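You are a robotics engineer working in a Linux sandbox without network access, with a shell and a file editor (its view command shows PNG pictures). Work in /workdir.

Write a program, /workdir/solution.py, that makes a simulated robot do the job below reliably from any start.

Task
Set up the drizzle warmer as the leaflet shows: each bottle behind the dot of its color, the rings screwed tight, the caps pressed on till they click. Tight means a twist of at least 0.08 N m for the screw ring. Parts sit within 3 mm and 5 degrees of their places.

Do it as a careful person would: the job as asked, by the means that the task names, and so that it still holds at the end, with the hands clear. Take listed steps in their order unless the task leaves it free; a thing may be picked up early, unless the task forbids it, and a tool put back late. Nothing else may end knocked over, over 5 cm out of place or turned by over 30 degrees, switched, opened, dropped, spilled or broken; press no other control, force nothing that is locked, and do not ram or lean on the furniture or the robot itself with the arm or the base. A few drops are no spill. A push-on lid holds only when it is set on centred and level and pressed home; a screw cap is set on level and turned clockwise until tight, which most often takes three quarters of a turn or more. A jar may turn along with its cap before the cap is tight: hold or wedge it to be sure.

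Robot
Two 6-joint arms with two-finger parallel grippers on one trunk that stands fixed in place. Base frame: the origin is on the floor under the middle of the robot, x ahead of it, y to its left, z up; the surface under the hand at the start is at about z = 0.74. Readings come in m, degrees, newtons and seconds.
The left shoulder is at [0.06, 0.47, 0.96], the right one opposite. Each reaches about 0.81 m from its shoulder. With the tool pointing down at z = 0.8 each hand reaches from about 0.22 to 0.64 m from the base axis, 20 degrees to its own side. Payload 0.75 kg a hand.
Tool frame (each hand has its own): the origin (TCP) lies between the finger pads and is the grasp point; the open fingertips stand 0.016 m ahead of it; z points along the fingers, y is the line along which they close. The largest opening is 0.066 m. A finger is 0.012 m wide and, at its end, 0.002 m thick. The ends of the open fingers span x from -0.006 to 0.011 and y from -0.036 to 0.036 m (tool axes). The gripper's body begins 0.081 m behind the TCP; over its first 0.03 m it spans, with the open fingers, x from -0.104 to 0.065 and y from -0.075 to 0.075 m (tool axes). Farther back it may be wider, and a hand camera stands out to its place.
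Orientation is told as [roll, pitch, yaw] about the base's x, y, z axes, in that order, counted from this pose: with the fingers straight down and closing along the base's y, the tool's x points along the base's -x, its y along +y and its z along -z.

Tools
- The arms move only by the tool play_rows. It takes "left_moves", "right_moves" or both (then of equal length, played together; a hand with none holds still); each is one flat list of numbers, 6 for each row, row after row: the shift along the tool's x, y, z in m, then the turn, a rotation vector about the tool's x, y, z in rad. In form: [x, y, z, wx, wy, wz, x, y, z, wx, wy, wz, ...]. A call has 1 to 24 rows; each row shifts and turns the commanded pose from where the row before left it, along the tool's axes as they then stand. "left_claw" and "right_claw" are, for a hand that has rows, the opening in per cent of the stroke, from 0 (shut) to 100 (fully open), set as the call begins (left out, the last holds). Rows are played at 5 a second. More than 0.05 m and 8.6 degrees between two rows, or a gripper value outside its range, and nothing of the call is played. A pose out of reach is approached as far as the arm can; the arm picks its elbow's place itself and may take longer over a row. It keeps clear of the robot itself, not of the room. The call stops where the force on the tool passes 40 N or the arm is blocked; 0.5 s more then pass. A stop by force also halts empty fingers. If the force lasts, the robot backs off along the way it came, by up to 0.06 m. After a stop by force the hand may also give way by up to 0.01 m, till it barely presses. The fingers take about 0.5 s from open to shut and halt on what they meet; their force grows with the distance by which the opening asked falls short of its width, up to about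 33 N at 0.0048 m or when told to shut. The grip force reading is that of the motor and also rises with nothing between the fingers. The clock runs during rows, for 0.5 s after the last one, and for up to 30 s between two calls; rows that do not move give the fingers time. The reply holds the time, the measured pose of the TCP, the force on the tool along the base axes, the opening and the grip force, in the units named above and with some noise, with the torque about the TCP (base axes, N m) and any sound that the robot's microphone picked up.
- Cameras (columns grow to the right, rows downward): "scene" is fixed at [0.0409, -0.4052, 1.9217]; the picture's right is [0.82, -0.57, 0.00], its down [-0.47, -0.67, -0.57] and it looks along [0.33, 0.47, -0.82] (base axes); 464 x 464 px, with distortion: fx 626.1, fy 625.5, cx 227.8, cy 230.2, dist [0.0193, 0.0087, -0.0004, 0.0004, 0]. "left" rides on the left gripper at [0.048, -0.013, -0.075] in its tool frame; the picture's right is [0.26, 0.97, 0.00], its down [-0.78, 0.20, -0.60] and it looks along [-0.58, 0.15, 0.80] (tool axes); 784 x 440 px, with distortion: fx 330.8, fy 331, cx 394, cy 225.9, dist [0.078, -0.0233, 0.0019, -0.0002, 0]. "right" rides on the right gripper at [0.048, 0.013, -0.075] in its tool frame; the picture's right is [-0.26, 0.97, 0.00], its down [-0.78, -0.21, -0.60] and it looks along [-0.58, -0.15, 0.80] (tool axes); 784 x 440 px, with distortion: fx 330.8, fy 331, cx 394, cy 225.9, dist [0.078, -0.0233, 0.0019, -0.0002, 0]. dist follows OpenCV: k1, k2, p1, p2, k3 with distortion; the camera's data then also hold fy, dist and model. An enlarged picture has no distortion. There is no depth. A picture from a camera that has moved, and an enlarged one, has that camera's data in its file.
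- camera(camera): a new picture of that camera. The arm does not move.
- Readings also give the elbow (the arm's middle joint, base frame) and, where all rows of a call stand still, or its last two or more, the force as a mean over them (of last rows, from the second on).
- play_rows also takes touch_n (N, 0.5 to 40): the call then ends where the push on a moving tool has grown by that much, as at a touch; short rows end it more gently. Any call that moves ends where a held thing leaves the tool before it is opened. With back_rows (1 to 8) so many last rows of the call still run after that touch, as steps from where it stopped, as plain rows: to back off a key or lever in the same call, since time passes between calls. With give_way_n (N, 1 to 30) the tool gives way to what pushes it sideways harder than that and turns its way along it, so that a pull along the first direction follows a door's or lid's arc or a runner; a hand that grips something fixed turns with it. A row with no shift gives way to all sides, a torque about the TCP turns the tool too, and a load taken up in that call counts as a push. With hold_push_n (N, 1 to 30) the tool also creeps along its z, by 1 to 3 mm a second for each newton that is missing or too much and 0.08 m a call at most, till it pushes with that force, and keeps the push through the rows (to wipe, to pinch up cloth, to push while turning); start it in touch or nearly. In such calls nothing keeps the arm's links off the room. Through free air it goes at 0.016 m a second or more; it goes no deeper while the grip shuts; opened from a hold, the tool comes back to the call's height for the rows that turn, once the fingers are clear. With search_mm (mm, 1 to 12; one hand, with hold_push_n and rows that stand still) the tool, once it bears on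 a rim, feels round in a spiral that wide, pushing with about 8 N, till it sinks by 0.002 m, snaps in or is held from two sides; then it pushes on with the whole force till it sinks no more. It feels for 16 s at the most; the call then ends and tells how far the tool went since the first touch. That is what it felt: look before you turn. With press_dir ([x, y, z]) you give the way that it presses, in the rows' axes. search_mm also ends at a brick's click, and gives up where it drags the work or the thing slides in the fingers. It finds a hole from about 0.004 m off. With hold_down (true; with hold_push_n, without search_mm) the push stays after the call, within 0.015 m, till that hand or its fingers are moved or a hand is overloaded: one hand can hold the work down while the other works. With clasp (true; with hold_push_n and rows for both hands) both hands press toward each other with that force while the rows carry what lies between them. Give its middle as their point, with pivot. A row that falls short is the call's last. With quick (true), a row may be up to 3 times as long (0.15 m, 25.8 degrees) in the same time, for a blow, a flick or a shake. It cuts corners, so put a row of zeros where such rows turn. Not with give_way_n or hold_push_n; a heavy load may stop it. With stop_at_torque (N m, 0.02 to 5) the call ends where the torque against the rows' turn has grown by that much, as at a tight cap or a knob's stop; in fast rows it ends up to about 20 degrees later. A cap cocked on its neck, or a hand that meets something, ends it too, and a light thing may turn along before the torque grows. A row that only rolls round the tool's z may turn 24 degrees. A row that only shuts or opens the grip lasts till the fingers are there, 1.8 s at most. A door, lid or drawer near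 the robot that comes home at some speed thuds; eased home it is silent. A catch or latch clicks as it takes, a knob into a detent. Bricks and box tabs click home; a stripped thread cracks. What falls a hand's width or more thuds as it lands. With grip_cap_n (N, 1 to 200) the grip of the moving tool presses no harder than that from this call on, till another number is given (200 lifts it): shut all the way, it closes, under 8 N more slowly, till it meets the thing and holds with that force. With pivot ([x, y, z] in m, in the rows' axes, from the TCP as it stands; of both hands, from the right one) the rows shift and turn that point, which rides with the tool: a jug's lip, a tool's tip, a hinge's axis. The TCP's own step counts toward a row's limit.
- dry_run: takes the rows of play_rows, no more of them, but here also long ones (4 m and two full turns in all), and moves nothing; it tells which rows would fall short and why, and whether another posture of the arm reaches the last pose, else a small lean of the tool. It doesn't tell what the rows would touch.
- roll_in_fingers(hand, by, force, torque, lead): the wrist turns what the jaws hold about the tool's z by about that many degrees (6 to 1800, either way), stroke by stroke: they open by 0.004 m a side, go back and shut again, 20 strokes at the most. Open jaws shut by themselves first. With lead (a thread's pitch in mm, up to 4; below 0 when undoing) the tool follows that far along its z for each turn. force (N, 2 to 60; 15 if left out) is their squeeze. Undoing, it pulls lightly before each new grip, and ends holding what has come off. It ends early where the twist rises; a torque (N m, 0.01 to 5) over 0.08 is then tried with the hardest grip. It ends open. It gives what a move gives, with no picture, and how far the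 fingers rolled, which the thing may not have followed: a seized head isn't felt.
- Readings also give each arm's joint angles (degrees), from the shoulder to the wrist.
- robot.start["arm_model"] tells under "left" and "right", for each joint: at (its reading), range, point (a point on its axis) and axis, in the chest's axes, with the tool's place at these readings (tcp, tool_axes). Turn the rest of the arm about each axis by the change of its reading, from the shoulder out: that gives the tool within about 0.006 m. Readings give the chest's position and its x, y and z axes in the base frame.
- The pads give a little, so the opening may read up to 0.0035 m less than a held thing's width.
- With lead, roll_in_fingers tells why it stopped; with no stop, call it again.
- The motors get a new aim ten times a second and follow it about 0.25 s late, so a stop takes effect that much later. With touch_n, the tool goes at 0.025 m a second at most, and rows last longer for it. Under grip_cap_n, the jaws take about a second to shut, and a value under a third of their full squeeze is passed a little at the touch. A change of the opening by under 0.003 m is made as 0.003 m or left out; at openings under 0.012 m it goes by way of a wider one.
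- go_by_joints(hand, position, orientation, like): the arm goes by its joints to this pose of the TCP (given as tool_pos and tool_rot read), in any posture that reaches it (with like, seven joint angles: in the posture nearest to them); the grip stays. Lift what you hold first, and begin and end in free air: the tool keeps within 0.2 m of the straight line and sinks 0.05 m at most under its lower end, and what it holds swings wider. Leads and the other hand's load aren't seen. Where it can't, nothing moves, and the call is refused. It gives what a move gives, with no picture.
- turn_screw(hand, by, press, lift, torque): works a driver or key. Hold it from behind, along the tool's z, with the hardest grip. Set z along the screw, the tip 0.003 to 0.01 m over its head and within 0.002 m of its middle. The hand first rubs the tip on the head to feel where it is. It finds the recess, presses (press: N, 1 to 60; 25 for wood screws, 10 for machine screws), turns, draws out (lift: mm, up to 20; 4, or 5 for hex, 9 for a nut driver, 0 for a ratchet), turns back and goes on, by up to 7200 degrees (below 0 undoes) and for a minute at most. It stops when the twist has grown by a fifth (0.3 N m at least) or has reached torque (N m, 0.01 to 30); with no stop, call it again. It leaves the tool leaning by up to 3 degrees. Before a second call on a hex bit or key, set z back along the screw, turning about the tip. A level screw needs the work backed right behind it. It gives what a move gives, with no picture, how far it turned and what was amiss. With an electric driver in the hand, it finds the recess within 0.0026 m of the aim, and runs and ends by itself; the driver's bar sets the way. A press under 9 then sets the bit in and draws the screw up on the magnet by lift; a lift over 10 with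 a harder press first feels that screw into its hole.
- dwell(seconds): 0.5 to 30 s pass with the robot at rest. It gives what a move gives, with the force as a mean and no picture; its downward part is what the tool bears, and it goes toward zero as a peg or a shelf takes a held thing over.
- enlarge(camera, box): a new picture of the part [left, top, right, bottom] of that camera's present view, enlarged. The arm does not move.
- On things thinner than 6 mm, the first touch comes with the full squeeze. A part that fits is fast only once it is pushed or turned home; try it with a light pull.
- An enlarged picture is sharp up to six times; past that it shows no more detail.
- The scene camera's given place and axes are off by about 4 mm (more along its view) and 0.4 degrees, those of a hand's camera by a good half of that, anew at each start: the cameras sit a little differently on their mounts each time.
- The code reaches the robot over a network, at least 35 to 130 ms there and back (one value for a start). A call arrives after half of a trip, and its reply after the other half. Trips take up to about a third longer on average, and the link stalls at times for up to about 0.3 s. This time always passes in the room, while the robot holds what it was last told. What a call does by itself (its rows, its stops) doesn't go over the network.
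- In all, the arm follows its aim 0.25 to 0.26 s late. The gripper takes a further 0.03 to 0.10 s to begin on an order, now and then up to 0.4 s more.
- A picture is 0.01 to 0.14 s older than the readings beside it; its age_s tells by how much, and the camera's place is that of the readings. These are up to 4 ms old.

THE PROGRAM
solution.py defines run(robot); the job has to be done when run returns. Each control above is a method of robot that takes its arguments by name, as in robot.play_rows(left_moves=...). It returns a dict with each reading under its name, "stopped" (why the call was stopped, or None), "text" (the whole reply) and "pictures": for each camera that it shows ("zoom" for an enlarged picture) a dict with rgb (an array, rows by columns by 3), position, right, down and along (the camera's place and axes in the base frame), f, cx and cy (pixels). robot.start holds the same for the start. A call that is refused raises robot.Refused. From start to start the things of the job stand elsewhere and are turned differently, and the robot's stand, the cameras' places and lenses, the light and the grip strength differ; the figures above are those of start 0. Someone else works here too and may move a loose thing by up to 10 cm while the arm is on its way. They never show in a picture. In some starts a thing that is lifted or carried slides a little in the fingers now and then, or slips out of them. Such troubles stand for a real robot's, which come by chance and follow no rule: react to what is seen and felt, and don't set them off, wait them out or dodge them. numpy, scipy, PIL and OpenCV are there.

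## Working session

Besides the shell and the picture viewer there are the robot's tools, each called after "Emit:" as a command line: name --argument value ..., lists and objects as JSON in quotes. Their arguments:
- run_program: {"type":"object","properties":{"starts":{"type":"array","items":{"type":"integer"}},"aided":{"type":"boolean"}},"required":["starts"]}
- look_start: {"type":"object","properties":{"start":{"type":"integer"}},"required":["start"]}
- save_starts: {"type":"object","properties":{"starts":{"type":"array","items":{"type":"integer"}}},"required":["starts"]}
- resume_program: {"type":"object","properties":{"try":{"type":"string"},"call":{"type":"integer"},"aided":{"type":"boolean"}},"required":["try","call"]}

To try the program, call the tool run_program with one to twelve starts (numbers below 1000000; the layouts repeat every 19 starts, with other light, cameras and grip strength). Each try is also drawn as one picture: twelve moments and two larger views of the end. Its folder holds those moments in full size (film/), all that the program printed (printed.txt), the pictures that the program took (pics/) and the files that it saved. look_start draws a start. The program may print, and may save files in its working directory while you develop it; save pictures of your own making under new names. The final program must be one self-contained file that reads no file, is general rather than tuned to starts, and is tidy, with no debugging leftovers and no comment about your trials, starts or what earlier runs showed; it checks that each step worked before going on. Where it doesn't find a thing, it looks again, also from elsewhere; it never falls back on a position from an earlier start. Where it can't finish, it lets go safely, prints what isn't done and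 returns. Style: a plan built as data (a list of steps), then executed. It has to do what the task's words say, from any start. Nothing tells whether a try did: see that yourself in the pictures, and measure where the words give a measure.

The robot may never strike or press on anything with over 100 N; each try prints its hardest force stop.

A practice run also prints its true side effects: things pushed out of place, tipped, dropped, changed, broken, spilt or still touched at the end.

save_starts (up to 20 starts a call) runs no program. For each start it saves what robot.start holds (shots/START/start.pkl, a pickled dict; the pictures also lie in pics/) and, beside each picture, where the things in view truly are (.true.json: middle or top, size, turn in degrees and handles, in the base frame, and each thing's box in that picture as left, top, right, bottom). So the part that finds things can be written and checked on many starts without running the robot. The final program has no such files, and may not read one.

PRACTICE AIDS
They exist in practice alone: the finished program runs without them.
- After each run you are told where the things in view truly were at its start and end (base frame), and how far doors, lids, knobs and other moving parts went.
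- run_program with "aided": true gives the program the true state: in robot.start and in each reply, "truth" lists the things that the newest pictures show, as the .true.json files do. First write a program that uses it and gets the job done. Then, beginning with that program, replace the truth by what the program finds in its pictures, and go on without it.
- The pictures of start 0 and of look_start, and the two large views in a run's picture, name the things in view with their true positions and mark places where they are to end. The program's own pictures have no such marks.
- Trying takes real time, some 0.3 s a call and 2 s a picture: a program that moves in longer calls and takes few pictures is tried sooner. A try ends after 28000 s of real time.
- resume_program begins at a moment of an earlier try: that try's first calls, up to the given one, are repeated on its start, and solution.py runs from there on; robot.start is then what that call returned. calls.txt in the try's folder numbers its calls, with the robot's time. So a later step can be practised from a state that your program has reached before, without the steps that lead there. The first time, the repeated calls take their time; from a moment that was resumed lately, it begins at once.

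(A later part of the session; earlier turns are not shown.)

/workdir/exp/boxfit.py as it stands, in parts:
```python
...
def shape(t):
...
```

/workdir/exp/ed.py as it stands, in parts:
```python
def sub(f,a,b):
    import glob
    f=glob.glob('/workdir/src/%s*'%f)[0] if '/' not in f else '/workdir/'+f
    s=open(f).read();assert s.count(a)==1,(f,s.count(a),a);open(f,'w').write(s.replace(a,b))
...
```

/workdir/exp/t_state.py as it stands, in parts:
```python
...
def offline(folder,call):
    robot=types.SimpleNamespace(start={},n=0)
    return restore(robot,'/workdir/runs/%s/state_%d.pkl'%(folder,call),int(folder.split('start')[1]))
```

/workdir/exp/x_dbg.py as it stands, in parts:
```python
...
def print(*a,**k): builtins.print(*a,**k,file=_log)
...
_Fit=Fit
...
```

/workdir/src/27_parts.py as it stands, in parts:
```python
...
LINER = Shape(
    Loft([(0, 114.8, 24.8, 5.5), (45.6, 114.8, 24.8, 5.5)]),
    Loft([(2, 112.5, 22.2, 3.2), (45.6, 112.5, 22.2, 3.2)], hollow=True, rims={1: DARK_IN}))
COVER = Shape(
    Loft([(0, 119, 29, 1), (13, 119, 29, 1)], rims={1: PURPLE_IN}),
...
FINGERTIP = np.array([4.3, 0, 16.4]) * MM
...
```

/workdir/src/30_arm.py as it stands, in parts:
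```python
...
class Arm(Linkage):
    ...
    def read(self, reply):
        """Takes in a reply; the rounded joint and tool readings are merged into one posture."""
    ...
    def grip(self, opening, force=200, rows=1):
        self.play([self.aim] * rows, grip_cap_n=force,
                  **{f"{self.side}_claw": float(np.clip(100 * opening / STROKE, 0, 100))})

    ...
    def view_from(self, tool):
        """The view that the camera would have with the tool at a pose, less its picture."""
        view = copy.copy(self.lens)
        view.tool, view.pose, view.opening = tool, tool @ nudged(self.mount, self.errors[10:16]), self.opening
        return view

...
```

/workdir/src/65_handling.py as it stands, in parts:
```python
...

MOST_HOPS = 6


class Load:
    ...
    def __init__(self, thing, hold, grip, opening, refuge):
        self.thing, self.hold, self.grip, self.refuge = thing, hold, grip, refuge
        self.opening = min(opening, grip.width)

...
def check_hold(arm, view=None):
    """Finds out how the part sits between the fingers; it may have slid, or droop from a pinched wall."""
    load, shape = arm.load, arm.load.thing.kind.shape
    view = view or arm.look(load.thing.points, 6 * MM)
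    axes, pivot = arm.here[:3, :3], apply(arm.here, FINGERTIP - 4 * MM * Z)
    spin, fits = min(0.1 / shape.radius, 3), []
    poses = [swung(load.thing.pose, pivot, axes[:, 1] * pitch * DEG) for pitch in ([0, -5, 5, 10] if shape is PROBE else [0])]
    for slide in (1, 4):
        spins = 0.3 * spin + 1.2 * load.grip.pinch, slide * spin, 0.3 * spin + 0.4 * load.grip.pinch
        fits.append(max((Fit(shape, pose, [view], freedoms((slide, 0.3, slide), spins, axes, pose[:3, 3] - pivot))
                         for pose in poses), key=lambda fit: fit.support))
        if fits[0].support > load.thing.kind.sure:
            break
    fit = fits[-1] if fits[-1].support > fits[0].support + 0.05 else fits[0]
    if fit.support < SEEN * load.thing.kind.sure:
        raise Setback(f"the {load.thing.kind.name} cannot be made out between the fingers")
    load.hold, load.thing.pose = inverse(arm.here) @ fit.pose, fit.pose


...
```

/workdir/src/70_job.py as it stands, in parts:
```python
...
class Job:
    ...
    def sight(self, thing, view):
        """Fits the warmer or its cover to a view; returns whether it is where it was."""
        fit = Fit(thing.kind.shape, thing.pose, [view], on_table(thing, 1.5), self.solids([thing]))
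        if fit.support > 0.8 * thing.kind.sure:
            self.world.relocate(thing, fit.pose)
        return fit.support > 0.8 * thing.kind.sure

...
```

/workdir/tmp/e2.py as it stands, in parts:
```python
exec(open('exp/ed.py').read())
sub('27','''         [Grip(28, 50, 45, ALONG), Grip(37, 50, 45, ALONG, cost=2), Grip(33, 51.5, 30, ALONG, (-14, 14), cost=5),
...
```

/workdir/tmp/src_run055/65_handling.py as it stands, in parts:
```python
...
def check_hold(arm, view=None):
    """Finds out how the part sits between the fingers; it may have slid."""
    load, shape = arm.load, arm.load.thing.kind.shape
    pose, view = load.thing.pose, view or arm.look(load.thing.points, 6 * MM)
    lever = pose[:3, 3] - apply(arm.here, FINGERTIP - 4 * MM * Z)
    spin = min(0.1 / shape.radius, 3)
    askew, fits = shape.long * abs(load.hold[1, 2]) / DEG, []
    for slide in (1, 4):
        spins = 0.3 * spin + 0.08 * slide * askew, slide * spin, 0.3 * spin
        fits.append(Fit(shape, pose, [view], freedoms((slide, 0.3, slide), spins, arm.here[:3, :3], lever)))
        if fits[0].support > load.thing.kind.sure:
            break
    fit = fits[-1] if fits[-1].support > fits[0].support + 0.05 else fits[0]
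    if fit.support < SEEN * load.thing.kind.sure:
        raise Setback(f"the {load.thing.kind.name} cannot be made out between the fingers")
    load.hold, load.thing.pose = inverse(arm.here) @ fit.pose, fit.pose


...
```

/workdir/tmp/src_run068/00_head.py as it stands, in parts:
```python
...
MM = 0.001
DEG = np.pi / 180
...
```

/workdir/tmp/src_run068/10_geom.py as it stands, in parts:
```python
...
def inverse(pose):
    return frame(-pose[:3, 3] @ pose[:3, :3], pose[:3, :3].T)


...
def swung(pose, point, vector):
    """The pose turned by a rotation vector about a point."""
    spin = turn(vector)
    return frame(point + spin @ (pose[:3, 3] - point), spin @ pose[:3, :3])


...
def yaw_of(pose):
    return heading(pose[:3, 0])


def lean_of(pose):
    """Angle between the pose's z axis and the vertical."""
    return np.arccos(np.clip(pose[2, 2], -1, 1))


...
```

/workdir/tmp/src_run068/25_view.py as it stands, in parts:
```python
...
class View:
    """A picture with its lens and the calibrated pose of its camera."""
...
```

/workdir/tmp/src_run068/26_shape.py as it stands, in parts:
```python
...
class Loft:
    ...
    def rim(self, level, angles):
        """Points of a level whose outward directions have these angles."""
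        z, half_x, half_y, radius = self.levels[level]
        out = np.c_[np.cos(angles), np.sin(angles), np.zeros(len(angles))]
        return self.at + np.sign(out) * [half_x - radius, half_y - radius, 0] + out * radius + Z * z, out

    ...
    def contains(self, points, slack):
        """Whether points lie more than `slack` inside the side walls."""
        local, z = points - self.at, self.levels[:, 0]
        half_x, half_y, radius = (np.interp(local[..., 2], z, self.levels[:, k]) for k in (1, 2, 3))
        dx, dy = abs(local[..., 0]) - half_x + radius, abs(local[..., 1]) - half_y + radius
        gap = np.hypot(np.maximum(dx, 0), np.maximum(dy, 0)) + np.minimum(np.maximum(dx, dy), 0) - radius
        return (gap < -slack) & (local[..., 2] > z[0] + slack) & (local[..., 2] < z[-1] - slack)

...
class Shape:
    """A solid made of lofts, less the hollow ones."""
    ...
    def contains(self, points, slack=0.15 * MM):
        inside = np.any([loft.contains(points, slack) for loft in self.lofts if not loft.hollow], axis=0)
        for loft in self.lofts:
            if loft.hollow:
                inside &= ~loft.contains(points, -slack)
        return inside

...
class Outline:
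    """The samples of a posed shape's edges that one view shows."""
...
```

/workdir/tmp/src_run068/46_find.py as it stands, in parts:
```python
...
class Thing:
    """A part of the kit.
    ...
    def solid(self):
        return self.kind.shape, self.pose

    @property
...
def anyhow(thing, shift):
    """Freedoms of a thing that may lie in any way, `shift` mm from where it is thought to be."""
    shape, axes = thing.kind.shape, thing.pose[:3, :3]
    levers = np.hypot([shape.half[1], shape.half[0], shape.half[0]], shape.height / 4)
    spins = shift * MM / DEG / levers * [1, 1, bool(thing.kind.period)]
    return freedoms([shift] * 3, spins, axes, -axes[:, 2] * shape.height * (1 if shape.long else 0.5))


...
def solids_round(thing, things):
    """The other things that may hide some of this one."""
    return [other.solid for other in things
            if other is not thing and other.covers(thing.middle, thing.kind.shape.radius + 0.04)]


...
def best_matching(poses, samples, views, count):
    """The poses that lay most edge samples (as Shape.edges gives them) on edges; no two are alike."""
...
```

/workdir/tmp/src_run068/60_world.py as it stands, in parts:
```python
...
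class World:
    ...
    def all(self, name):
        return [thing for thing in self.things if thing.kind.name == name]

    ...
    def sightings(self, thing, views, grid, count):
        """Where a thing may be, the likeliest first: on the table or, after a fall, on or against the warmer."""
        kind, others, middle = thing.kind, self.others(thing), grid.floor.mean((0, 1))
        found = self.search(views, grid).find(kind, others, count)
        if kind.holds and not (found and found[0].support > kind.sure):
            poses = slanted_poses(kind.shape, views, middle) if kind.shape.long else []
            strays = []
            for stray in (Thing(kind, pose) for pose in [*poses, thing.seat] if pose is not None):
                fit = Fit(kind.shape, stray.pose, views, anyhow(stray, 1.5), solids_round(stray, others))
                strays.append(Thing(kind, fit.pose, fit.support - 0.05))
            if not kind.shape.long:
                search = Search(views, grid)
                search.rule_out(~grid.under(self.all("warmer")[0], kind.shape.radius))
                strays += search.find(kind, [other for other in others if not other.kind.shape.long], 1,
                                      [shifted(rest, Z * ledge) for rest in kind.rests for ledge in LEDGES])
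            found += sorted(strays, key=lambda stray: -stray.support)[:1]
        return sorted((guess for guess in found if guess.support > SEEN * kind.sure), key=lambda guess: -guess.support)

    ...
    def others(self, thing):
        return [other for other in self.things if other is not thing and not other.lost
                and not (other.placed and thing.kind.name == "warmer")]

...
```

Emit:
resume_program --try "068_start135" --call 102 --aided true

```text
start 135: the program ran to its end; ended at 176 s after 47 calls; force stops 0; side effects: none; picture: runs/072_start135/film.png
truly, at the start (base frame, m): drizzle warmer middle [0.611, 0.174, 0.765], turned -103.0 degrees; warmer liner middle [0.474, 0.207, 0.763], turned -93.0 degrees; warmer cover middle [0.361, 0.216, 0.746], turned -84.0 degrees; pink candy bottle middle [0.512, 0.404, 0.795], turned -82.0 degrees; piping nozzle middle [0.544, -0.175, 0.756], turned 97.0 degrees; white candy bottle middle [0.416, 0.409, 0.795], turned -77.0 degrees; piping nozzle middle [0.329, -0.038, 0.756], turned 142.0 degrees; chocolate bottle middle [0.457, 0.471, 0.795], turned -85.0 degrees; piping nozzle middle [0.443, 0.052, 0.756], turned -176.0 degrees; blue candy bottle middle [0.337, 0.392, 0.795], turned -88.0 degrees; piping nozzle middle [0.652, -0.077, 0.756], turned -81.0 degrees; candy thermometer middle [0.43, 0.535, 0.749], turned -72.0 degrees; screw ring middle [0.357, 0.022, 0.747], turned -79.0 degrees; tip cap middle [0.486, -0.209, 0.749], turned -74.0 degrees; screw ring middle [0.414, -0.035, 0.747], turned -79.0 degrees; tip cap middle [0.448, -0.17, 0.749], turned -90.0 degrees
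truly, at the end (base frame, m): drizzle warmer middle [0.611, 0.174, 0.765], turned -103.0 degrees; warmer liner middle [0.624, 0.171, 0.779], turned -103.0 degrees; warmer cover middle [0.361, 0.216, 0.746], turned -84.0 degrees; pink candy bottle middle [0.512, 0.404, 0.795], turned -82.0 degrees; piping nozzle middle [0.544, -0.175, 0.756], turned 97.0 degrees; piping nozzle middle [0.329, -0.038, 0.756], turned 142.0 degrees; chocolate bottle middle [0.457, 0.471, 0.795], turned -85.0 degrees; piping nozzle middle [0.443, 0.052, 0.756], turned -176.0 degrees; piping nozzle middle [0.652, -0.077, 0.756], turned -81.0 degrees; candy thermometer middle [0.43, 0.535, 0.749], turned -72.0 degrees; screw ring middle [0.357, 0.022, 0.747], turned -79.0 degrees; tip cap middle [0.486, -0.209, 0.749], turned -74.0 degrees; screw ring middle [0.414, -0.035, 0.747], turned -79.0 degrees; tip cap middle [0.448, -0.17, 0.749], turned -90.0 degrees; screw ring middle [0.47, -0.028, 0.747], turned -113.0 degrees; tip cap middle [0.517, -0.093, 0.747], turned -24.0 degrees
```

Emit:
resume_program --try "068_start154" --call 101 --aided true

```text
start 154: the program ran to its end; ended at 187 s after 44 calls; force stops 0; side effects: none; picture: runs/073_start154/film.png
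truly, at the start (base frame, m): drizzle warmer middle [0.611, 0.173, 0.765], turned -103.0 degrees; warmer liner middle [0.474, 0.207, 0.763], turned -93.0 degrees; warmer cover middle [0.361, 0.216, 0.746], turned -84.0 degrees; pink candy bottle middle [0.512, 0.404, 0.795], turned -82.0 degrees; piping nozzle middle [0.544, -0.175, 0.756], turned 97.0 degrees; white candy bottle middle [0.416, 0.409, 0.795], turned -77.0 degrees; piping nozzle middle [0.329, -0.038, 0.756], turned 142.0 degrees; chocolate bottle middle [0.457, 0.471, 0.795], turned -85.0 degrees; piping nozzle middle [0.443, 0.052, 0.756], turned -176.0 degrees; blue candy bottle middle [0.338, 0.392, 0.795], turned -88.0 degrees; piping nozzle middle [0.652, -0.077, 0.756], turned -81.0 degrees; candy thermometer middle [0.43, 0.535, 0.749], turned -72.0 degrees; screw ring middle [0.357, 0.022, 0.747], turned -79.0 degrees; tip cap middle [0.486, -0.209, 0.749], turned -74.0 degrees; screw ring middle [0.414, -0.035, 0.747], turned -79.0 degrees; tip cap middle [0.448, -0.17, 0.749], turned -90.0 degrees
truly, at the end (base frame, m): drizzle warmer middle [0.611, 0.174, 0.765], turned -103.0 degrees; warmer liner middle [0.624, 0.171, 0.779], turned -103.0 degrees; warmer cover middle [0.361, 0.216, 0.746], turned -84.0 degrees; pink candy bottle middle [0.512, 0.404, 0.795], turned -82.0 degrees; piping nozzle middle [0.544, -0.175, 0.756], turned 97.0 degrees; white candy bottle middle [0.416, 0.409, 0.795], turned -77.0 degrees; piping nozzle middle [0.329, -0.038, 0.756], turned 142.0 degrees; chocolate bottle middle [0.457, 0.471, 0.795], turned -85.0 degrees; piping nozzle middle [0.443, 0.052, 0.756], turned -176.0 degrees; blue candy bottle middle [0.338, 0.392, 0.795], turned -88.0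 degrees; piping nozzle middle [0.652, -0.077, 0.756], turned -81.0 degrees; candy thermometer middle [0.43, 0.535, 0.749], turned -72.0 degrees; screw ring middle [0.357, 0.022, 0.747], turned -79.0 degrees; tip cap middle [0.486, -0.209, 0.749], turned -74.0 degrees; screw ring middle [0.414, -0.035, 0.747], turned -79.0 degrees; tip cap middle [0.448, -0.17, 0.749], turned -90.0 degrees
```

```bash
cd /workdir; for d in runs/07[23]_*; do echo $d; cat $d/log.txt | cut -c1-220; done
```

```text
runs/072_start135
== 2 liner into the well call 102 t 0 cpu 1 mem 109
  take liner left [ 469.1  209.4  762.6] lean 0 pitch 15 * cost 7.6 -> seat call 102
    f1 take liner sup 0.97 sh 0.32 d [-0.1  0.2  0.3] [ 0.0  0.0  0.2]
    took 2.6 off [-0.2  0.0 -0.2]
    f2 check_hold liner sup 0.73 sh 0.17 d [-0.8  0.2 -0.5] [-0.2 -0.4 -0.0]
    f3 sight warmer sup 0.89 sh 0.25 d [-0.4  0.2  0.1] [ 0.0  0.0  0.0]
      TRUE before [0.626, 0.175, 0.84] -103.0 2 [0.813, 0.866] believed [ 619.1  178.1  842.6] lean 0.3
    tip_in [ -2.5   0.5 -16.5] [ 0.4  0.6 -0.2] F [-22.3   6.3  -0.7]
      TRUE after [0.624, 0.171, 0.794] -103.0 2 [0.767, 0.821] believed [ 616.7  173.5  796.5] lean 0.7
    lower miss [ 2.6 -0.5  0.7] F [-27.1   8.6   2.5]
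    f4 check_hold liner sup 0.71 sh 0.17 d [-0.6  0.0 -0.3] [-0.1 -0.6 -0.1]
    f5 check_hold liner sup 0.71 sh 0.17 d [ 0.3  0.0 -0.9] [-0.0 -1.2  0.0]
    f6 leave_in_well liner sup 0.96 sh 0.33 d [-0.3  0.6  0.9] [ 0.1 -0.2 -0.0]
calls 149 clock 175.9 real 37
runs/073_start154
== 2 liner into the well call 101 t 0 cpu 1 mem 109
  take liner left [ 468.8  209.1  762.7] lean 0 pitch 15 * cost 7.6 -> seat call 101
    f1 take liner sup 0.96 sh 0.35 d [-0.6  0.4  0.4] [ 0.0  0.0  0.2]
    took 2.3 off [-0.1  0.0 -0.4]
    f2 check_hold liner sup 0.78 sh 0.21 d [-0.5  0.6 -2.0] [ 0.4  0.5  0.4]
    f3 sight warmer sup 0.39 sh 0.12 d [-0.9  0.4 -0.0] [ 0.0  0.0 -0.1]
      TRUE before [0.624, 0.172, 0.842] -103.0 1 [0.816, 0.868] believed [ 617.2  174.2  842.5] lean 0.5
    drop miss [ 2.4  0.6  4.3]
    tip_in [ -2.7   1.3 -17.0] [ 0.3  0.3 -0.1] F [-20.0   5.6   0.1]
      TRUE after [0.623, 0.171, 0.795] -103.0 2 [0.77, 0.821] believed [ 615.6  174.1  795.9] lean 0.4
    lower miss [ 1.6 -0.7  0.9] F [-25.8   9.3   2.5]
    f4 check_hold liner sup 0.84 sh 0.21 d [-0.5 -0.0  0.5] [-0.3 -0.7 -0.3]
    f5 leave_in_well liner sup 0.95 sh 0.37 d [-0.4  0.2  0.7] [-0.1 -0.2  0.1]
calls 145 clock 186.5 real 37
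```

```bash
cd /workdir && python -c "
import cv2,glob,numpy as np
f=['runs/072_start135/f002_check_hold_liner.jpg','runs/072_start135/f003_sight_warmer.jpg','runs/073_start154/f002_check_hold_liner.jpg','runs/073_start154/f003_sight_warmer.jpg'];ims=[cv2.imread(x) for x in f]
cv2.imwrite('/workdir/tmp/m1.png',np.vstack([np.hstack(ims[:2]),np.hstack(ims[2:])]))"; cat exp/refit.py
```

```text
exec(open('/workdir/exp/dev.py').read())
def case(run,n):
    d=pickle.load(open(glob.glob('/workdir/runs/%s*/f%03d.pkl'%(run,n))[0],'rb'));d['views']=[load(v) for v in d['views']];d['others']=[(globals()[k],p) for k,p in d['others']];return d
def refit(d,shape=None,**k): return Fit(shape or globals()[d['name'].upper()],k.get('pose',d['pose']),d['views'],k.get('freedom',d['freedom']),d['others'],k.get('coarse',True))
```

View /workdir/tmp/m1.png

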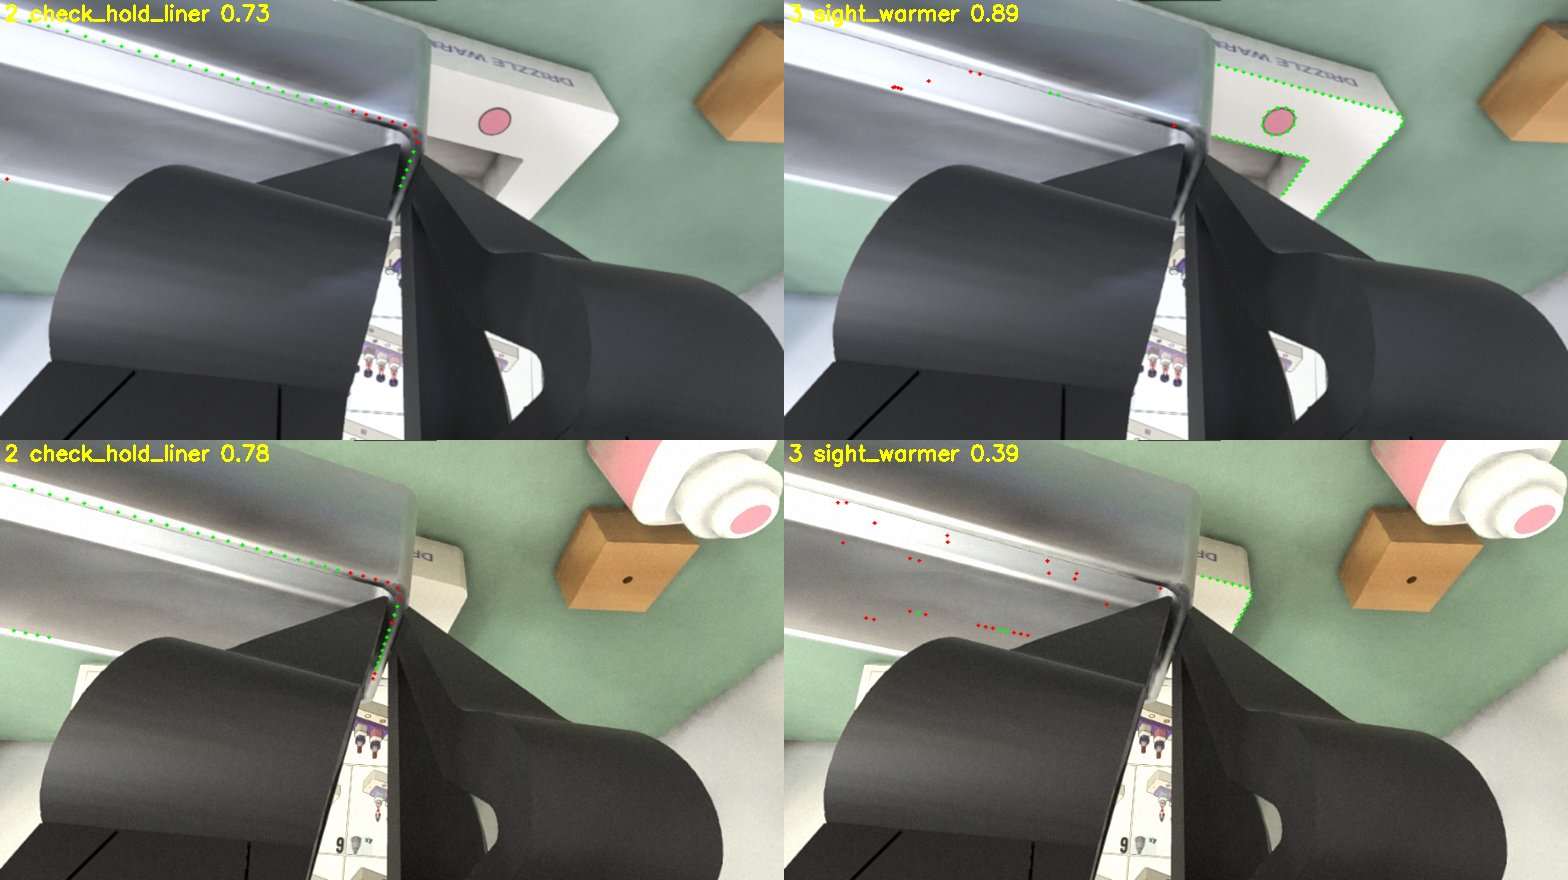

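```bash
cd /workdir && sed -n 1,100p src/26_shape.py; grep -n "\.solid\b\|solids_round\|kind.shape, goal" src/*.py | cut -c1-170
```

```text
# ---------------------------------------------------------------------------------------------
# Shapes, and fitting their outlines to pictures
# ---------------------------------------------------------------------------------------------

# How the colour changes across an edge, going outward; ANY takes every change.
ANY, LIGHT_IN, DARK_IN, PURPLE_IN = range(4)
CUES = unit(np.array([[0, 0, 0], [-1, -1, -1], [1, 1, 1], [-1, 2, -1.0]])).astype(np.float32)
BINS = 16
AROUND = (np.arange(97) + 0.5) * 2 * np.pi / 96
MARCH = np.cumsum(0.6 * MM * 1.13 ** np.arange(28))


class Loft:
    """A stack of circles (z, radius) or rounded boxes (z, half x, half y, radius), given in mm.

    `rims` and `limbs` name the levels and the side bands whose edges show, each with its cue.
    """

    def __init__(self, levels, at=(0, 0), hollow=False, rims=None, limbs=None):
        rows = [row if len(row) == 4 else (row[0], row[1], row[1], row[1]) for row in levels]
        self.levels, self.at = np.array(rows, float) * MM, np.array([*at, 0.0]) * MM
        self.hollow, self.rims, self.limbs = hollow, rims or {}, limbs or {}

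    def rim(self, level, angles):
        """Points of a level whose outward directions have these angles."""
        z, half_x, half_y, radius = self.levels[level]
        out = np.c_[np.cos(angles), np.sin(angles), np.zeros(len(angles))]
        return self.at + np.sign(out) * [half_x - radius, half_y - radius, 0] + out * radius + Z * z, out

    def surface(self, spacing):
        """Points all over the side walls."""
        z = self.levels[:, 0]
        heights = np.unique(np.r_[z, np.arange(z[0], z[-1], 2 * spacing)])
        rims = np.array([self.evenly(level, spacing, self.levels[:, 1:3].max(0).sum() * 4)[0] for level in range(len(z))])
        return np.array([[np.interp(heights, z, column) for column in line.T] for line in rims.transpose(1, 0, 2)]
                        ).transpose(0, 2, 1).reshape(-1, 3)

    def evenly(self, level, spacing, length=None):
        """Evenly spaced points round a level, and their outward directions."""
        points, out = self.rim(level, AROUND)
        way = np.r_[0, np.cumsum(np.linalg.norm(np.diff(points, axis=0), axis=1))]
        stops = np.linspace(0, way[-1], max(12, int((length or way[-1]) / spacing)), endpoint=False)
        points, out = (np.stack([np.interp(stops, way, c) for c in a.T], 1) for a in (points, out))
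        return points, unit(out)

    def contains(self, points, slack):
        """Whether points lie more than `slack` inside the side walls."""
        local, z = points - self.at, self.levels[:, 0]
        half_x, half_y, radius = (np.interp(local[..., 2], z, self.levels[:, k]) for k in (1, 2, 3))
        dx, dy = abs(local[..., 0]) - half_x + radius, abs(local[..., 1]) - half_y + radius
        gap = np.hypot(np.maximum(dx, 0), np.maximum(dy, 0)) + np.minimum(np.maximum(dx, dy), 0) - radius
        return (gap < -slack) & (local[..., 2] > z[0] + slack) & (local[..., 2] < z[-1] - slack)

    def edges(self, eye, spacing):
        """Samples of the edges seen from `eye`, as (points, tangents, outward directions, cue)."""
        for level, cue in self.rims.items():
            points, out = self.evenly(level, spacing)
            yield points, np.cross(Z, out), out, cue
        for band, cue in self.limbs.items():
            (low, out), (high, _) = self.rim(band, AROUND), self.rim(band + 1, AROUND)
            facing = (np.cross(np.cross(Z, out), high - low) * (eye - low)).sum(1)
            for k in np.nonzero(facing[:-1] * facing[1:] < 0)[0]:
                share = facing[k] / (facing[k] - facing[k + 1])
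                angle = AROUND[k:k + 1] + share * (AROUND[1] - AROUND[0])
                (start, normal), (end, _) = self.rim(band, angle), self.rim(band + 1, angle)
                yield (*line_samples(start[0], end[0], normal[0], spacing), cue)


def line_samples(start, end, outward, spacing):
    count = max(2, int(norm(end - start) / spacing))
    points = start + (np.arange(count)[:, None] + 0.5) / count * (end - start)
    return points, np.tile(unit(end - start), (count, 1)), np.tile(outward, (count, 1))


class Shape:
    """A solid made of lofts, less the hollow ones."""

    def __init__(self, *lofts):
        self.lofts = lofts
        solid = [loft for loft in lofts if not loft.hollow]
        self.height = max(loft.levels[:, 0].max() for loft in solid)
        self.half = np.max([loft.levels[:, 1:3].max(0) + abs(loft.at[:2]) for loft in solid], axis=0)
        self.radius = max(norm(self.half - solid[0].levels[0, 3]) + solid[0].levels[0, 3], self.half.max())
        self.long = self.radius > 0.1
        self.surface = np.vstack([loft.surface(2.5 * MM) for loft in solid])

    def contains(self, points, slack=0.15 * MM):
        inside = np.any([loft.contains(points, slack) for loft in self.lofts if not loft.hollow], axis=0)
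        for loft in self.lofts:
            if loft.hollow:
                inside &= ~loft.contains(points, -slack)
        return inside

    def hides(self, points, eye, slack=0.15 * MM):
        """Whether the solid stands between points and the eye (both in its own frame)."""
        ways = unit(eye - points)
        reach = norm([self.radius, self.height / 2])
        first = np.maximum(((Z * self.height / 2 - points) * ways).sum(1) - reach, 0)
        steps = np.r_[MARCH, np.linspace(0, 2 * reach, 30)[1:]]
        return self.contains(points[:, None] + ways[:, None] * (first[:, None] + steps)[..., None], slack).any(1)
src/40_calib.py:151:            fit = Fit(shape, thing.pose, [view], freedom, [t.solid for t in things if t is not thing and
src/46_find.py:89:def solids_round(thing, things):
src/46_find.py:91:    return [other.solid for other in things
src/46_find.py:164:            fit = Fit(shape, guess.pose, views, on_table(guess, 1.5), solids_round(guess, known), shape.long or self.close)
src/60_world.py:82:                seen = Outline(*sight.solid, arm.view_from(goal), [*hiders, (load.thing.kind.shape, goal @ load.hold)])
src/60_world.py:236:                fit = Fit(kind.shape, stray.pose, views, anyhow(stray, 1.5), solids_round(stray, others))
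src/65_handling.py:47:    fit = Fit(kind.shape, thing.pose, views, freedom, solids_round(thing, world.others(thing)))
src/70_job.py:141:        return [thing.solid for thing in self.world.things
src/70_job.py:213:        bottle, solids = stack["bottle"], self.solids(stack.values()) + [self.one("warmer").solid]
src/70_job.py:218:            others = solids + [other.solid for other in stack.values() if other is not thing]
```

```bash
cd /workdir && sed -n 85,252p src/46_find.py
```

```text
            votes += way * facing * min(view.scale(end) / 2000, 1) * (np.clip(outer - inner, 0, 0.6) - 0.3)
    return thing.pose @ frame(Z * CAP.height, turn(Y * np.pi)) if votes > 0.04 else thing.pose


def solids_round(thing, things):
    """The other things that may hide some of this one."""
    return [other.solid for other in things
            if other is not thing and other.covers(thing.middle, thing.kind.shape.radius + 0.04)]


class Search:
    """Looks for things on a patch of the table by matching their outlines as seen from above."""

    def __init__(self, views, grid):
        self.views, self.grid, self.fields = views, grid, {}
        self.close = grid.cell < MM
        self.bare, self.seen = bare_map(views, grid)
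        self.open = grid.grown((self.bare < 0.9) & (self.seen > 0.2), 8 * MM)
        self.ruled_out = np.zeros(grid.shape, bool)

    def rule_out(self, cells):
        self.ruled_out |= cells
        self.open &= ~cells

    def field(self, level, blur):
        if level not in self.fields:
            self.fields[level] = edge_field(self.views, self.grid, TABLE + level * 3 * MM)
        field = self.fields[level] * ~self.ruled_out
        return blur * (cv2.GaussianBlur(field.real, (0, 0), 0.7 * blur) + 1j * cv2.GaussianBlur(field.imag, (0, 0), 0.7 * blur))

    def guesses(self, kind, rest):
        """Yields the poses at which the outline of a kind, resting this way, matches; the best come first."""
        shape, grid = kind.shape, self.grid
        eye = apply(inverse(rest), [1e-4, 1e-4, 5])
        edges = shape.edges(eye, 1.5 * MM)
        points, tangents = (np.vstack([edge[k] for edge in edges]) for k in (0, 1))
        shown = np.nonzero(~shape.hides(points, eye) & (abs(tangents @ rest[2, :3]) < 0.8))[0]
        shown = shown[np.linspace(0, len(shown) - 1, min(len(shown), 70)).astype(int)]
        points, angles = apply(rest, points[shown]), heading((tangents[shown] @ rest[:3, :3].T).T)
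        levels, level = np.unique(np.rint(points[:, 2] / (3 * MM)).astype(int), return_inverse=True)
        stride = 3 if shape.long else 2 if shape.height > 0.05 else 1
        period = kind.period if abs(rest[2, 2]) > 0.9 else 2 * np.pi
        reach = np.linalg.norm(points[:, :2], axis=1).max()
        pad = int(reach / grid.cell) + 2
        fields = np.array([np.pad(self.field(k, stride), pad) for k in levels], np.complex64)
        rows, columns = np.nonzero(self.open[::stride, ::stride])
        centres = (rows * stride + pad) * fields.shape[2] + columns * stride + pad
        yaws = np.linspace(0, period, int(period * reach / (1.5 * (stride + 0.5) * grid.cell)) + 1, endpoint=False)
        scores = np.zeros((len(yaws), len(centres)), np.float32)
        for score, yaw in zip(scores, yaws):
            steps = np.rint(points @ turn(Z * yaw).T / grid.cell).astype(int)
            for k, (dx, dy, _), angle in zip(level, steps, angles + yaw):
                score -= (fields[k].take(centres + dy * fields.shape[2] + dx) * np.complex64(np.exp(-2j * angle))).real
        best = scores.max(0, initial=0)
        while best.max(initial=0) > 0.02 * len(points):
            k = best.argmax()
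            yaw = yaws[scores[:, k].argmax()]
            yield flat(*grid.floor[rows[k] * stride, columns[k] * stride], yaw) @ rest
            near = np.hypot(rows - rows[k], columns - columns[k]) * stride * grid.cell < 0.7 * shape.half.min()
            scores[np.ix_(abs(wrap(yaws - yaw)) < (45 * DEG if self.close else np.inf), near)] = 0
            best[near] = scores[:, near].max(0)

    def tint_share(self, kind, pose):
        """How much of a thing's surface has the colour of its kind."""
        if kind.tint is None:
            return 1.0
        points = apply(pose, kind.shape.surface)
        points = points[points[:, 2] > points[:, 2].max() - 3 * MM]
        shares = []
        for view in best_views(self.views, points.mean(0), 4):
            tint = view.colours_at(points) - view.arm.table_tint
            tint -= tint.mean(1, keepdims=True)
            shares.append(np.mean((unit(tint) @ kind.tint > 0.93) & (np.linalg.norm(tint, axis=1) > 0.18)))
        return np.median(shares) if shares else 0.0

    def fitted(self, guess, known):
        """The thing that fits the views best near a guess."""
        views, shape = best_views(self.views, guess.middle, 5), guess.kind.shape
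        for _ in range(2):
            fit = Fit(shape, guess.pose, views, on_table(guess, 1.5), solids_round(guess, known), shape.long or self.close)
            guess = Thing(guess.kind, righted(Thing(guess.kind, fit.pose), views), fit.support)
            if guess.pose is fit.pose:
                break
        return guess

    def find(self, kind, known, count, rests=None):
        """Up to `count` things of a kind that are not among the known ones, the likeliest first."""
        for thing in known:
            self.rule_out(self.grid.under(thing, 4 * MM))
        fits, guesses = [], [self.guesses(kind, rest) for rest in rests or kind.rests]
        spare = 3 if kind.shape.long or kind.tint is not None and not self.close else 8
        for _ in range(1 if self.close else 5):
            fits += [self.fitted(Thing(kind, pose), known) for rest in guesses for pose in itertools.islice(rest, count + spare)
                     if self.tint_share(kind, pose) > 0.25]
            found = []
            for thing in sorted(fits, key=lambda thing: -thing.support):
                if not any(other.covers(thing.middle, 3 * MM) for other in found):
                    found.append(thing)
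            if sum(thing.support > kind.sure for thing in found) >= count:
                break
        return found[:count]


def straight_edges(view):
    """The rays to both ends of every long straight edge in a picture."""
    grey = cv2.cvtColor(view.rgb, cv2.COLOR_RGB2GRAY)
    ends = cv2.createLineSegmentDetector().detect(grey)[0].reshape(-1, 2, 2)
    u, v = np.clip(ends.mean(1), 0, view.size - 1).astype(int).T
    lengths = np.linalg.norm(ends[:, 0] - ends[:, 1], axis=1) * ~view.fingers[v, u]
    return view.rays(ends[np.argsort(-lengths)[:40]]).reshape(-1, 2, 3)


def poses_on_lines(views, near):
    """Poses with their x axis along an edge that two views may share, low over the table and near a point."""
    lines = []
    for (view, rays), (other, others) in itertools.combinations(zip(views, map(straight_edges, views)), 2):
        planes = np.cross(others[:, 0], others[:, 1])
        spans = (planes @ (other.eye - view.eye))[:, None, None] / np.einsum("pk,nek->pne", planes, rays)
        lines.extend((view.eye + spans[..., None] * rays).reshape(-1, 2, 3))
    middles, runs = np.mean(lines, axis=1), np.diff(lines, axis=1)[:, 0]
    along = unit(runs)
    across = unit(np.cross(Z, along))
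    poses = np.tile(np.eye(4), (len(lines), 1, 1))
    poses[:, :3] = np.stack([along, across, np.cross(along, across), middles], axis=2)
    return poses[(abs(middles[:, 2] - TABLE - 0.065) < 0.065) & (abs(along[:, 2]) < 0.45)
                 & (np.linalg.norm(middles - near, axis=1) < 0.2) & (np.linalg.norm(runs, axis=1) < 0.25)]


def best_matching(poses, samples, views, count):
    """The poses that lay most edge samples (as Shape.edges gives them) on edges; no two are alike."""
    points, tangents, outward, cue = samples
    scores = []
    for some in np.array_split(poses, len(poses) // 2000 + 1):
        at, ahead, out = (np.einsum("pij,nj->pni", some[:, :3, :3], points + 1e-4 * step) + some[:, None, :3, 3]
                          for step in (0, tangents, outward))
        total, seen = 0, len(points) / 2
        for view in views:
            spots = view.project(at)
            normals = (view.project(ahead) - spots)[..., ::-1] * [-1, 1]
            normals *= np.sign(((view.project(out) - spots) * normals).sum(-1, keepdims=True))
            bins = np.rint(heading(np.moveaxis(normals, -1, 0)) * BINS / (2 * np.pi)).astype(int) % BINS
            u, v = np.moveaxis(np.clip(np.rint(spots), 0, view.size - 1).astype(int), -1, 0)
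            shown = view.shows(at, 3) & ~view.fingers[v, u] & (((view.eye - at) * some[:, None, :3, 2]).sum(-1) > 0)
            total, seen = total + (edge_maps(view, cue, 1, 1)[bins, v, u] * shown).sum(1), seen + shown.sum(1)
        scores.extend(total / seen)
    places = np.sort(np.einsum("pij,nj->pni", poses[:, :3], np.c_[points, np.ones(len(points))]), axis=1)
    left, best = np.argsort(scores)[::-1], []
    while len(left) and len(best) < count:
        best.append(poses[left[0]])
        left = left[abs(places[left] - places[left[0]]).max((1, 2)) > 3 * MM]
    return np.array(best).reshape(-1, 4, 4)


def slanted_poses(shape, views, near):
    """Where a long part may lie at any slant: first one side of its rim is matched, then the other, then its ends."""
    rim = shape.edges(Z, 10 * MM)[0]
    x, y = rim[0][:, :2].T
    side, middle = frame(-rim[0][y.argmax()] * [0, 1, 1]), (abs(x) < 0.06)
    poses = poses_on_lines(views, near) @ side
    poses = np.vstack([poses, poses @ inverse(side) @ flat(0, 0, 0, np.pi) @ side])
    rolls = [inverse(side) @ frame(axes=turn(X * roll * DEG)) @ side for roll in range(-100, 101, 4)]
    slides = [frame(X * step * MM) for step in range(-110, 111, 2)]
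    for changes, wanted, count in (([np.eye(4)], middle & (y > 0), 40), (rolls, middle, 12), (slides, abs(y) < 1, 8)):
        poses = (poses[:, None] @ np.array(changes)).reshape(-1, 4, 4)
        poses = best_matching(poses, (*(part[wanted] for part in rim[:3]), rim[3]), views, count)
    return list(poses)
```

```bash
cd /workdir && ls runs/068_start135/*.pkl | grep -v "/f0" | tr '\n' ' '; python -c "
import cv2,glob,numpy as np
f=['f016_sightings_liner','f016_sightings_liner_b','f045_sightings_liner','f045_sightings_liner_b'];ims=[cv2.imread('runs/068_start135/'+x+'.jpg') for x in f]
cv2.imwrite('/workdir/tmp/m1.png',np.vstack([np.hstack(ims[:2]),np.hstack(ims[2:])]))"; cat exp/dev.py
```

```text
runs/068_start135/f100.pkl runs/068_start135/f101.pkl runs/068_start135/f102.pkl runs/068_start135/f103.pkl runs/068_start135/f104.pkl runs/068_start135/f105.pkl runs/068_start135/inspect_171.pkl runs/068_start135/inspect_277.pkl runs/068_start135/inspect_383.pkl runs/068_start135/inspect_490.pkl runs/068_start135/inspect_597.pkl runs/068_start135/state_0.pkl runs/068_start135/state_102.pkl runs/068_start135/state_158.pkl runs/068_start135/state_265.pkl runs/068_start135/state_371.pkl runs/068_start135/state_478.pkl runs/068_start135/state_585.pkl import sys,pickle,glob
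exec(''.join(open(f).read() for f in sorted(glob.glob('/workdir/src/[0-9]*.py'))))
np.set_printoptions(precision=2,suppress=True,linewidth=200,floatmode='fixed',sign=' ')
def load(d):
    v=View.__new__(View);v.__dict__.update(d);v.arm=None;v.cache={};return v
def rect(v,o,u,w,ur,wr,s,grid=10):
    a=np.arange(ur[0],ur[1],1/s);b=np.arange(wr[1],wr[0],-1/s)
    P=np.array(o)+a[None,:,None]*MM*np.array(u)+b[:,None,None]*MM*np.array(w)
    uv=v.project(P).astype(np.float32);im=cv2.remap(v.rgb,uv[...,0],uv[...,1],cv2.INTER_CUBIC)
    g=im.copy()
    for x in range(int(np.ceil(ur[0]/grid))*grid,ur[1],grid):
        i=int(round((x-ur[0])*s));g[:,i]=(0,255,255)
    for y in range(int(np.ceil(wr[0]/grid))*grid+grid,wr[1],grid):
        i=int(round((wr[1]-y)*s));g[i]=(0,255,255)
    im=cv2.addWeighted(im,.7,g,.3,0)
    for x in range(int(np.ceil(ur[0]/grid))*grid,ur[1],grid*(2 if grid*s<35 else 1)): cv2.putText(im,str(x),(int((x-ur[0])*s)+1,12),0,.36,(255,255,0),1)
    for y in range(int(np.ceil(wr[0]/grid))*grid,wr[1],grid): cv2.putText(im,str(y),(1,int((wr[1]-y)*s)-2),0,.36,(255,255,0),1)
    return im
def sheet(ims,width=1500,name='tmp/m1.png'):
    x=y=h=0;pos=[]
    for im in ims:
        if x+im.shape[1]>width and x: x=0;y+=h;h=0
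        pos.append((x,y));x+=im.shape[1]+4;h=max(h,im.shape[0]+4)
    W=np.zeros((y+h,max(p[0]+i.shape[1] for p,i in zip(pos,ims)),3),np.uint8)
    for (x,y),im in zip(pos,ims): W[y:y+im.shape[0],x:x+im.shape[1]]=im
    cv2.imwrite('/workdir/'+name,W[...,::-1])
def draw(fit,crop=True,scale=1,label=''):
    out=[]
    for o in fit.outlines:
        im=cv2.resize(o.view.rgb,None,fx=scale,fy=scale,interpolation=cv2.INTER_CUBIC) if scale!=1 else o.view.rgb.copy()
        gap,clear=o.nearest_edges(3);near=np.hypot(.7,.1*MM*o.view.scale(fit.pose[:3,3]))
        for s,g,c in zip((o.spots+.5)*scale-.5,gap,clear):
            cv2.circle(im,tuple((s*8).round().astype(int).tolist()),9,(0,255,0) if abs(g)<1.5*near and c>.4 else (255,0,0),-1,cv2.LINE_AA,3)
        if crop:
            a=np.maximum(o.spots.min(0)*scale-20,0).astype(int);b=(o.spots.max(0)*scale+20).astype(int);im=im[a[1]:b[1],a[0]:b[0]].copy()
        cv2.putText(im,'%s %.2f'%(label,fit.support),(2,12),0,.45,(255,255,0),1);out.append(im)
    return out
```

View /workdir/tmp/m1.png

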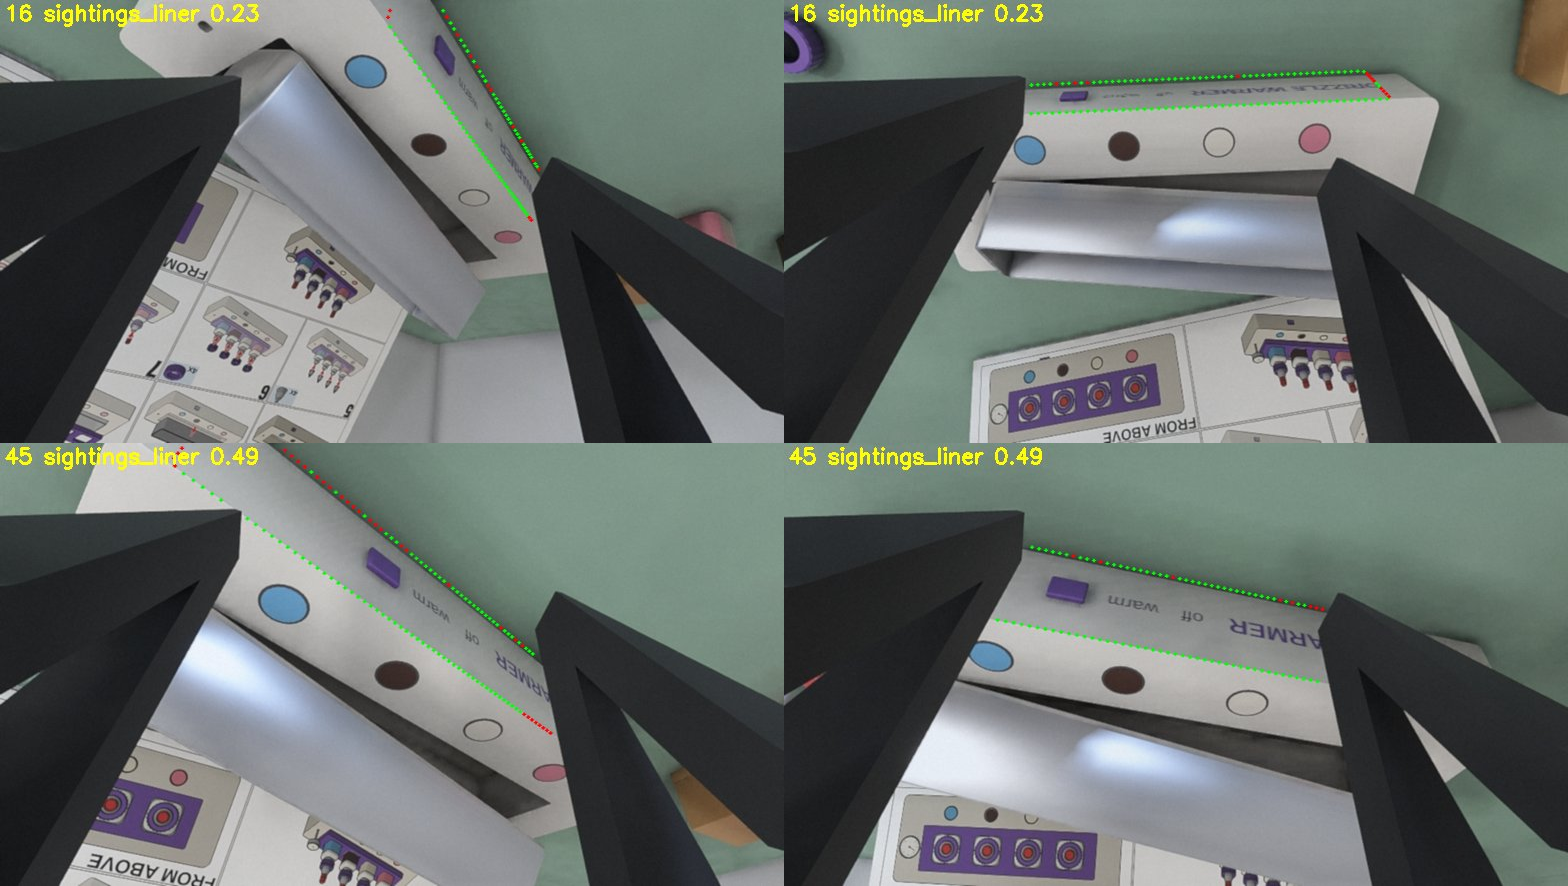

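```bash
cd /workdir && cat > tmp/e3.py <<'EOF'
exec(open('exp/ed.py').read())
sub('46','''def slanted_poses(shape, views, near):
    """Where a long part may lie at any slant: first one side of its rim is matched, then the other, then its ends."""''',
'''def slanted_poses(shape, views, near, solids):
    """Where a long part may lie at any slant: first one side of its rim is matched, then the other, then its ends.

    Edges that belong to the `solids` are passed over.
    """''')
sub('46','''        poses = best_matching(poses, (*''','''        for solid, place in solids:
            poses = poses[~solid.contains((inverse(place) @ poses @ np.r_[rim[0][wanted].mean(0), 1])[:, :3], -3 * MM)]
        poses = best_matching(poses, (*''')
sub('60','poses = slanted_poses(kind.shape, views, middle) if kind.shape.long else []',
 'poses = slanted_poses(kind.shape, views, middle, [other.solid for other in others]) if kind.shape.long else []')
sub('46','''        return self.kind.shape, self.pose
''','''        return LINER_HULL if self.kind.shape is LINER else self.kind.shape, self.pose
''')
sub('27','''COVER = Shape(''','''LINER_HULL = Shape(LINER.lofts[0])
COVER = Shape(''')
sub('60','''                seen = Outline(*sight.solid, arm.view_from(goal), [*hiders, (load.thing.kind.shape, goal @ load.hold)])''',
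'''                seen = Outline(*sight.solid, arm.view_from(goal), [*hiders, Thing(load.thing.kind, goal @ load.hold).solid])''')
sub('65','''        self.thing, self.hold, self.grip, self.refuge = thing, hold, grip, refuge
''','''        self.thing, self.grip, self.refuge = thing, grip, refuge
        self.hold = swung(hold, FINGERTIP, grip.pinch * DROOP * np.cross(hold[:3, 2], hold[:3, 3] - FINGERTIP))
''')
sub('65','''MOST_HOPS = 6
''','''MOST_HOPS = 6
DROOP = 1.5 * DEG / 0.1  # of a part pinched by a wall, for the distance from the fingers to its middle
''')
sub('65','''it may have slid, or droop from a pinched wall."""''','''it may have slid."""''')
sub('65','''        spins = 0.3 * spin + 1.2 * load.grip.pinch, slide * spin, 0.3 * spin + 0.4 * load.grip.pinch
''','''        spins = 0.3 * spin, slide * spin, 0.3 * spin
''')
EOF
python tmp/e3.py; cat src/10_geom.py | sed -n 1,80p | grep -n "def swung" -A5; cat > exp/t_slant2.py <<'EOF'
exec(open('/workdir/exp/t_state.py').read())
import time
def load(d):
    v=View.__new__(View);v.__dict__.update(d);v.arm=None;v.cache={};return v
job=offline('068_start135',158);w=job.world;lin=w.all('liner')[0];others=w.others(lin)
for name in ('inspect_171','inspect_277','f025','f043'):
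    d=pickle.load(open('/workdir/runs/068_start135/%s.pkl'%name,'rb'));views=[load(v) for v in d['views']];t=time.time()
    ps=slanted_poses(LINER,views,np.array([.611,.178,.74]),[o.solid for o in others]);print(name,'%.1f s'%(time.time()-t))
    for p in ps:
        s=Thing(lin.kind,p);f=_Fit(LINER,p,views,anyhow(s,1.5),solids_round(s,others));s.pose=f.pose
        print('   %.2f %.2f'%(f.support,f.share),s.middle/MM,'lean %.0f yaw %.0f'%(lean_of(f.pose)/DEG,yaw_of(f.pose)/DEG))
EOF
python exp/t_slant2.py
```

```text
46:def swung(pose, point, vector):
47-    """The pose turned by a rotation vector about a point."""
48-    spin = turn(vector)
49-    return frame(point + spin @ (pose[:3, 3] - point), spin @ pose[:3, :3])
50-
51-
inspect_171 0.5 s
   0.23 0.86 [ 573.6  196.9  766.0] lean 86 yaw -103
   0.07 0.89 [ 575.8  206.4  766.0] lean 86 yaw -103
   0.09 0.85 [ 571.2  186.7  766.1] lean 86 yaw -103
   0.17 0.85 [ 572.6  192.6  766.1] lean 86 yaw -103
   0.11 0.95 [ 577.1  212.1  766.0] lean 86 yaw -103
   0.20 0.86 [ 570.4  183.1  766.1] lean 85 yaw -103
   0.14 1.00 [ 578.5  218.1  765.9] lean 86 yaw -103
   0.10 0.88 [ 574.4  200.4  766.0] lean 86 yaw -103
inspect_277 0.5 s
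   0.19 0.85 [ 573.2  195.9  766.4] lean 86 yaw -103
   0.08 0.86 [ 573.9  199.0  766.5] lean 86 yaw -103
   0.08 0.85 [ 570.9  185.9  766.4] lean 86 yaw -103
   0.10 0.90 [ 576.1  208.5  766.5] lean 86 yaw -103
   0.22 0.84 [ 572.2  191.6  766.4] lean 86 yaw -103
   0.29 1.00 [ 578.6  220.0  766.4] lean 86 yaw -103
   0.10 0.88 [ 575.3  205.2  766.4] lean 86 yaw -103
   0.14 0.95 [ 577.4  214.5  766.5] lean 86 yaw -103
f025 0.7 s
   0.32 0.92 [ 578.3  218.8  766.3] lean 86 yaw -103
   0.36 0.95 [ 578.9  221.5  766.3] lean 86 yaw -103
   0.24 1.00 [ 564.4  157.3  766.3] lean 86 yaw -103
   0.29 1.00 [ 562.3  148.0  766.2] lean 86 yaw -103
   0.12 0.89 [ 577.3  214.5  766.3] lean 86 yaw -103
   0.39 1.00 [ 565.3  161.4  766.3] lean 86 yaw -103
   0.11 0.94 [ 575.4  206.1  766.3] lean 86 yaw -103
   0.40 1.00 [ 563.7  154.4  766.3] lean 86 yaw -103
f043 0.7 s
   0.38 0.92 [ 579.0  221.6  765.9] lean 86 yaw -103
   0.24 0.88 [ 578.0  217.5  766.0] lean 85 yaw -103
   0.46 1.00 [ 565.1  162.0  766.2] lean 85 yaw -103
   0.29 1.00 [ 562.6  151.3  766.4] lean 86 yaw -103
   0.27 1.00 [ 564.1  157.8  766.4] lean 86 yaw -103
   0.25 0.98 [ 573.1  196.4  766.1] lean 86 yaw -103
   0.18 0.92 [ 576.2  208.1  765.5] lean 85 yaw -103
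   0.25 1.00 [ 561.9  148.0  766.4] lean 86 yaw -103
```

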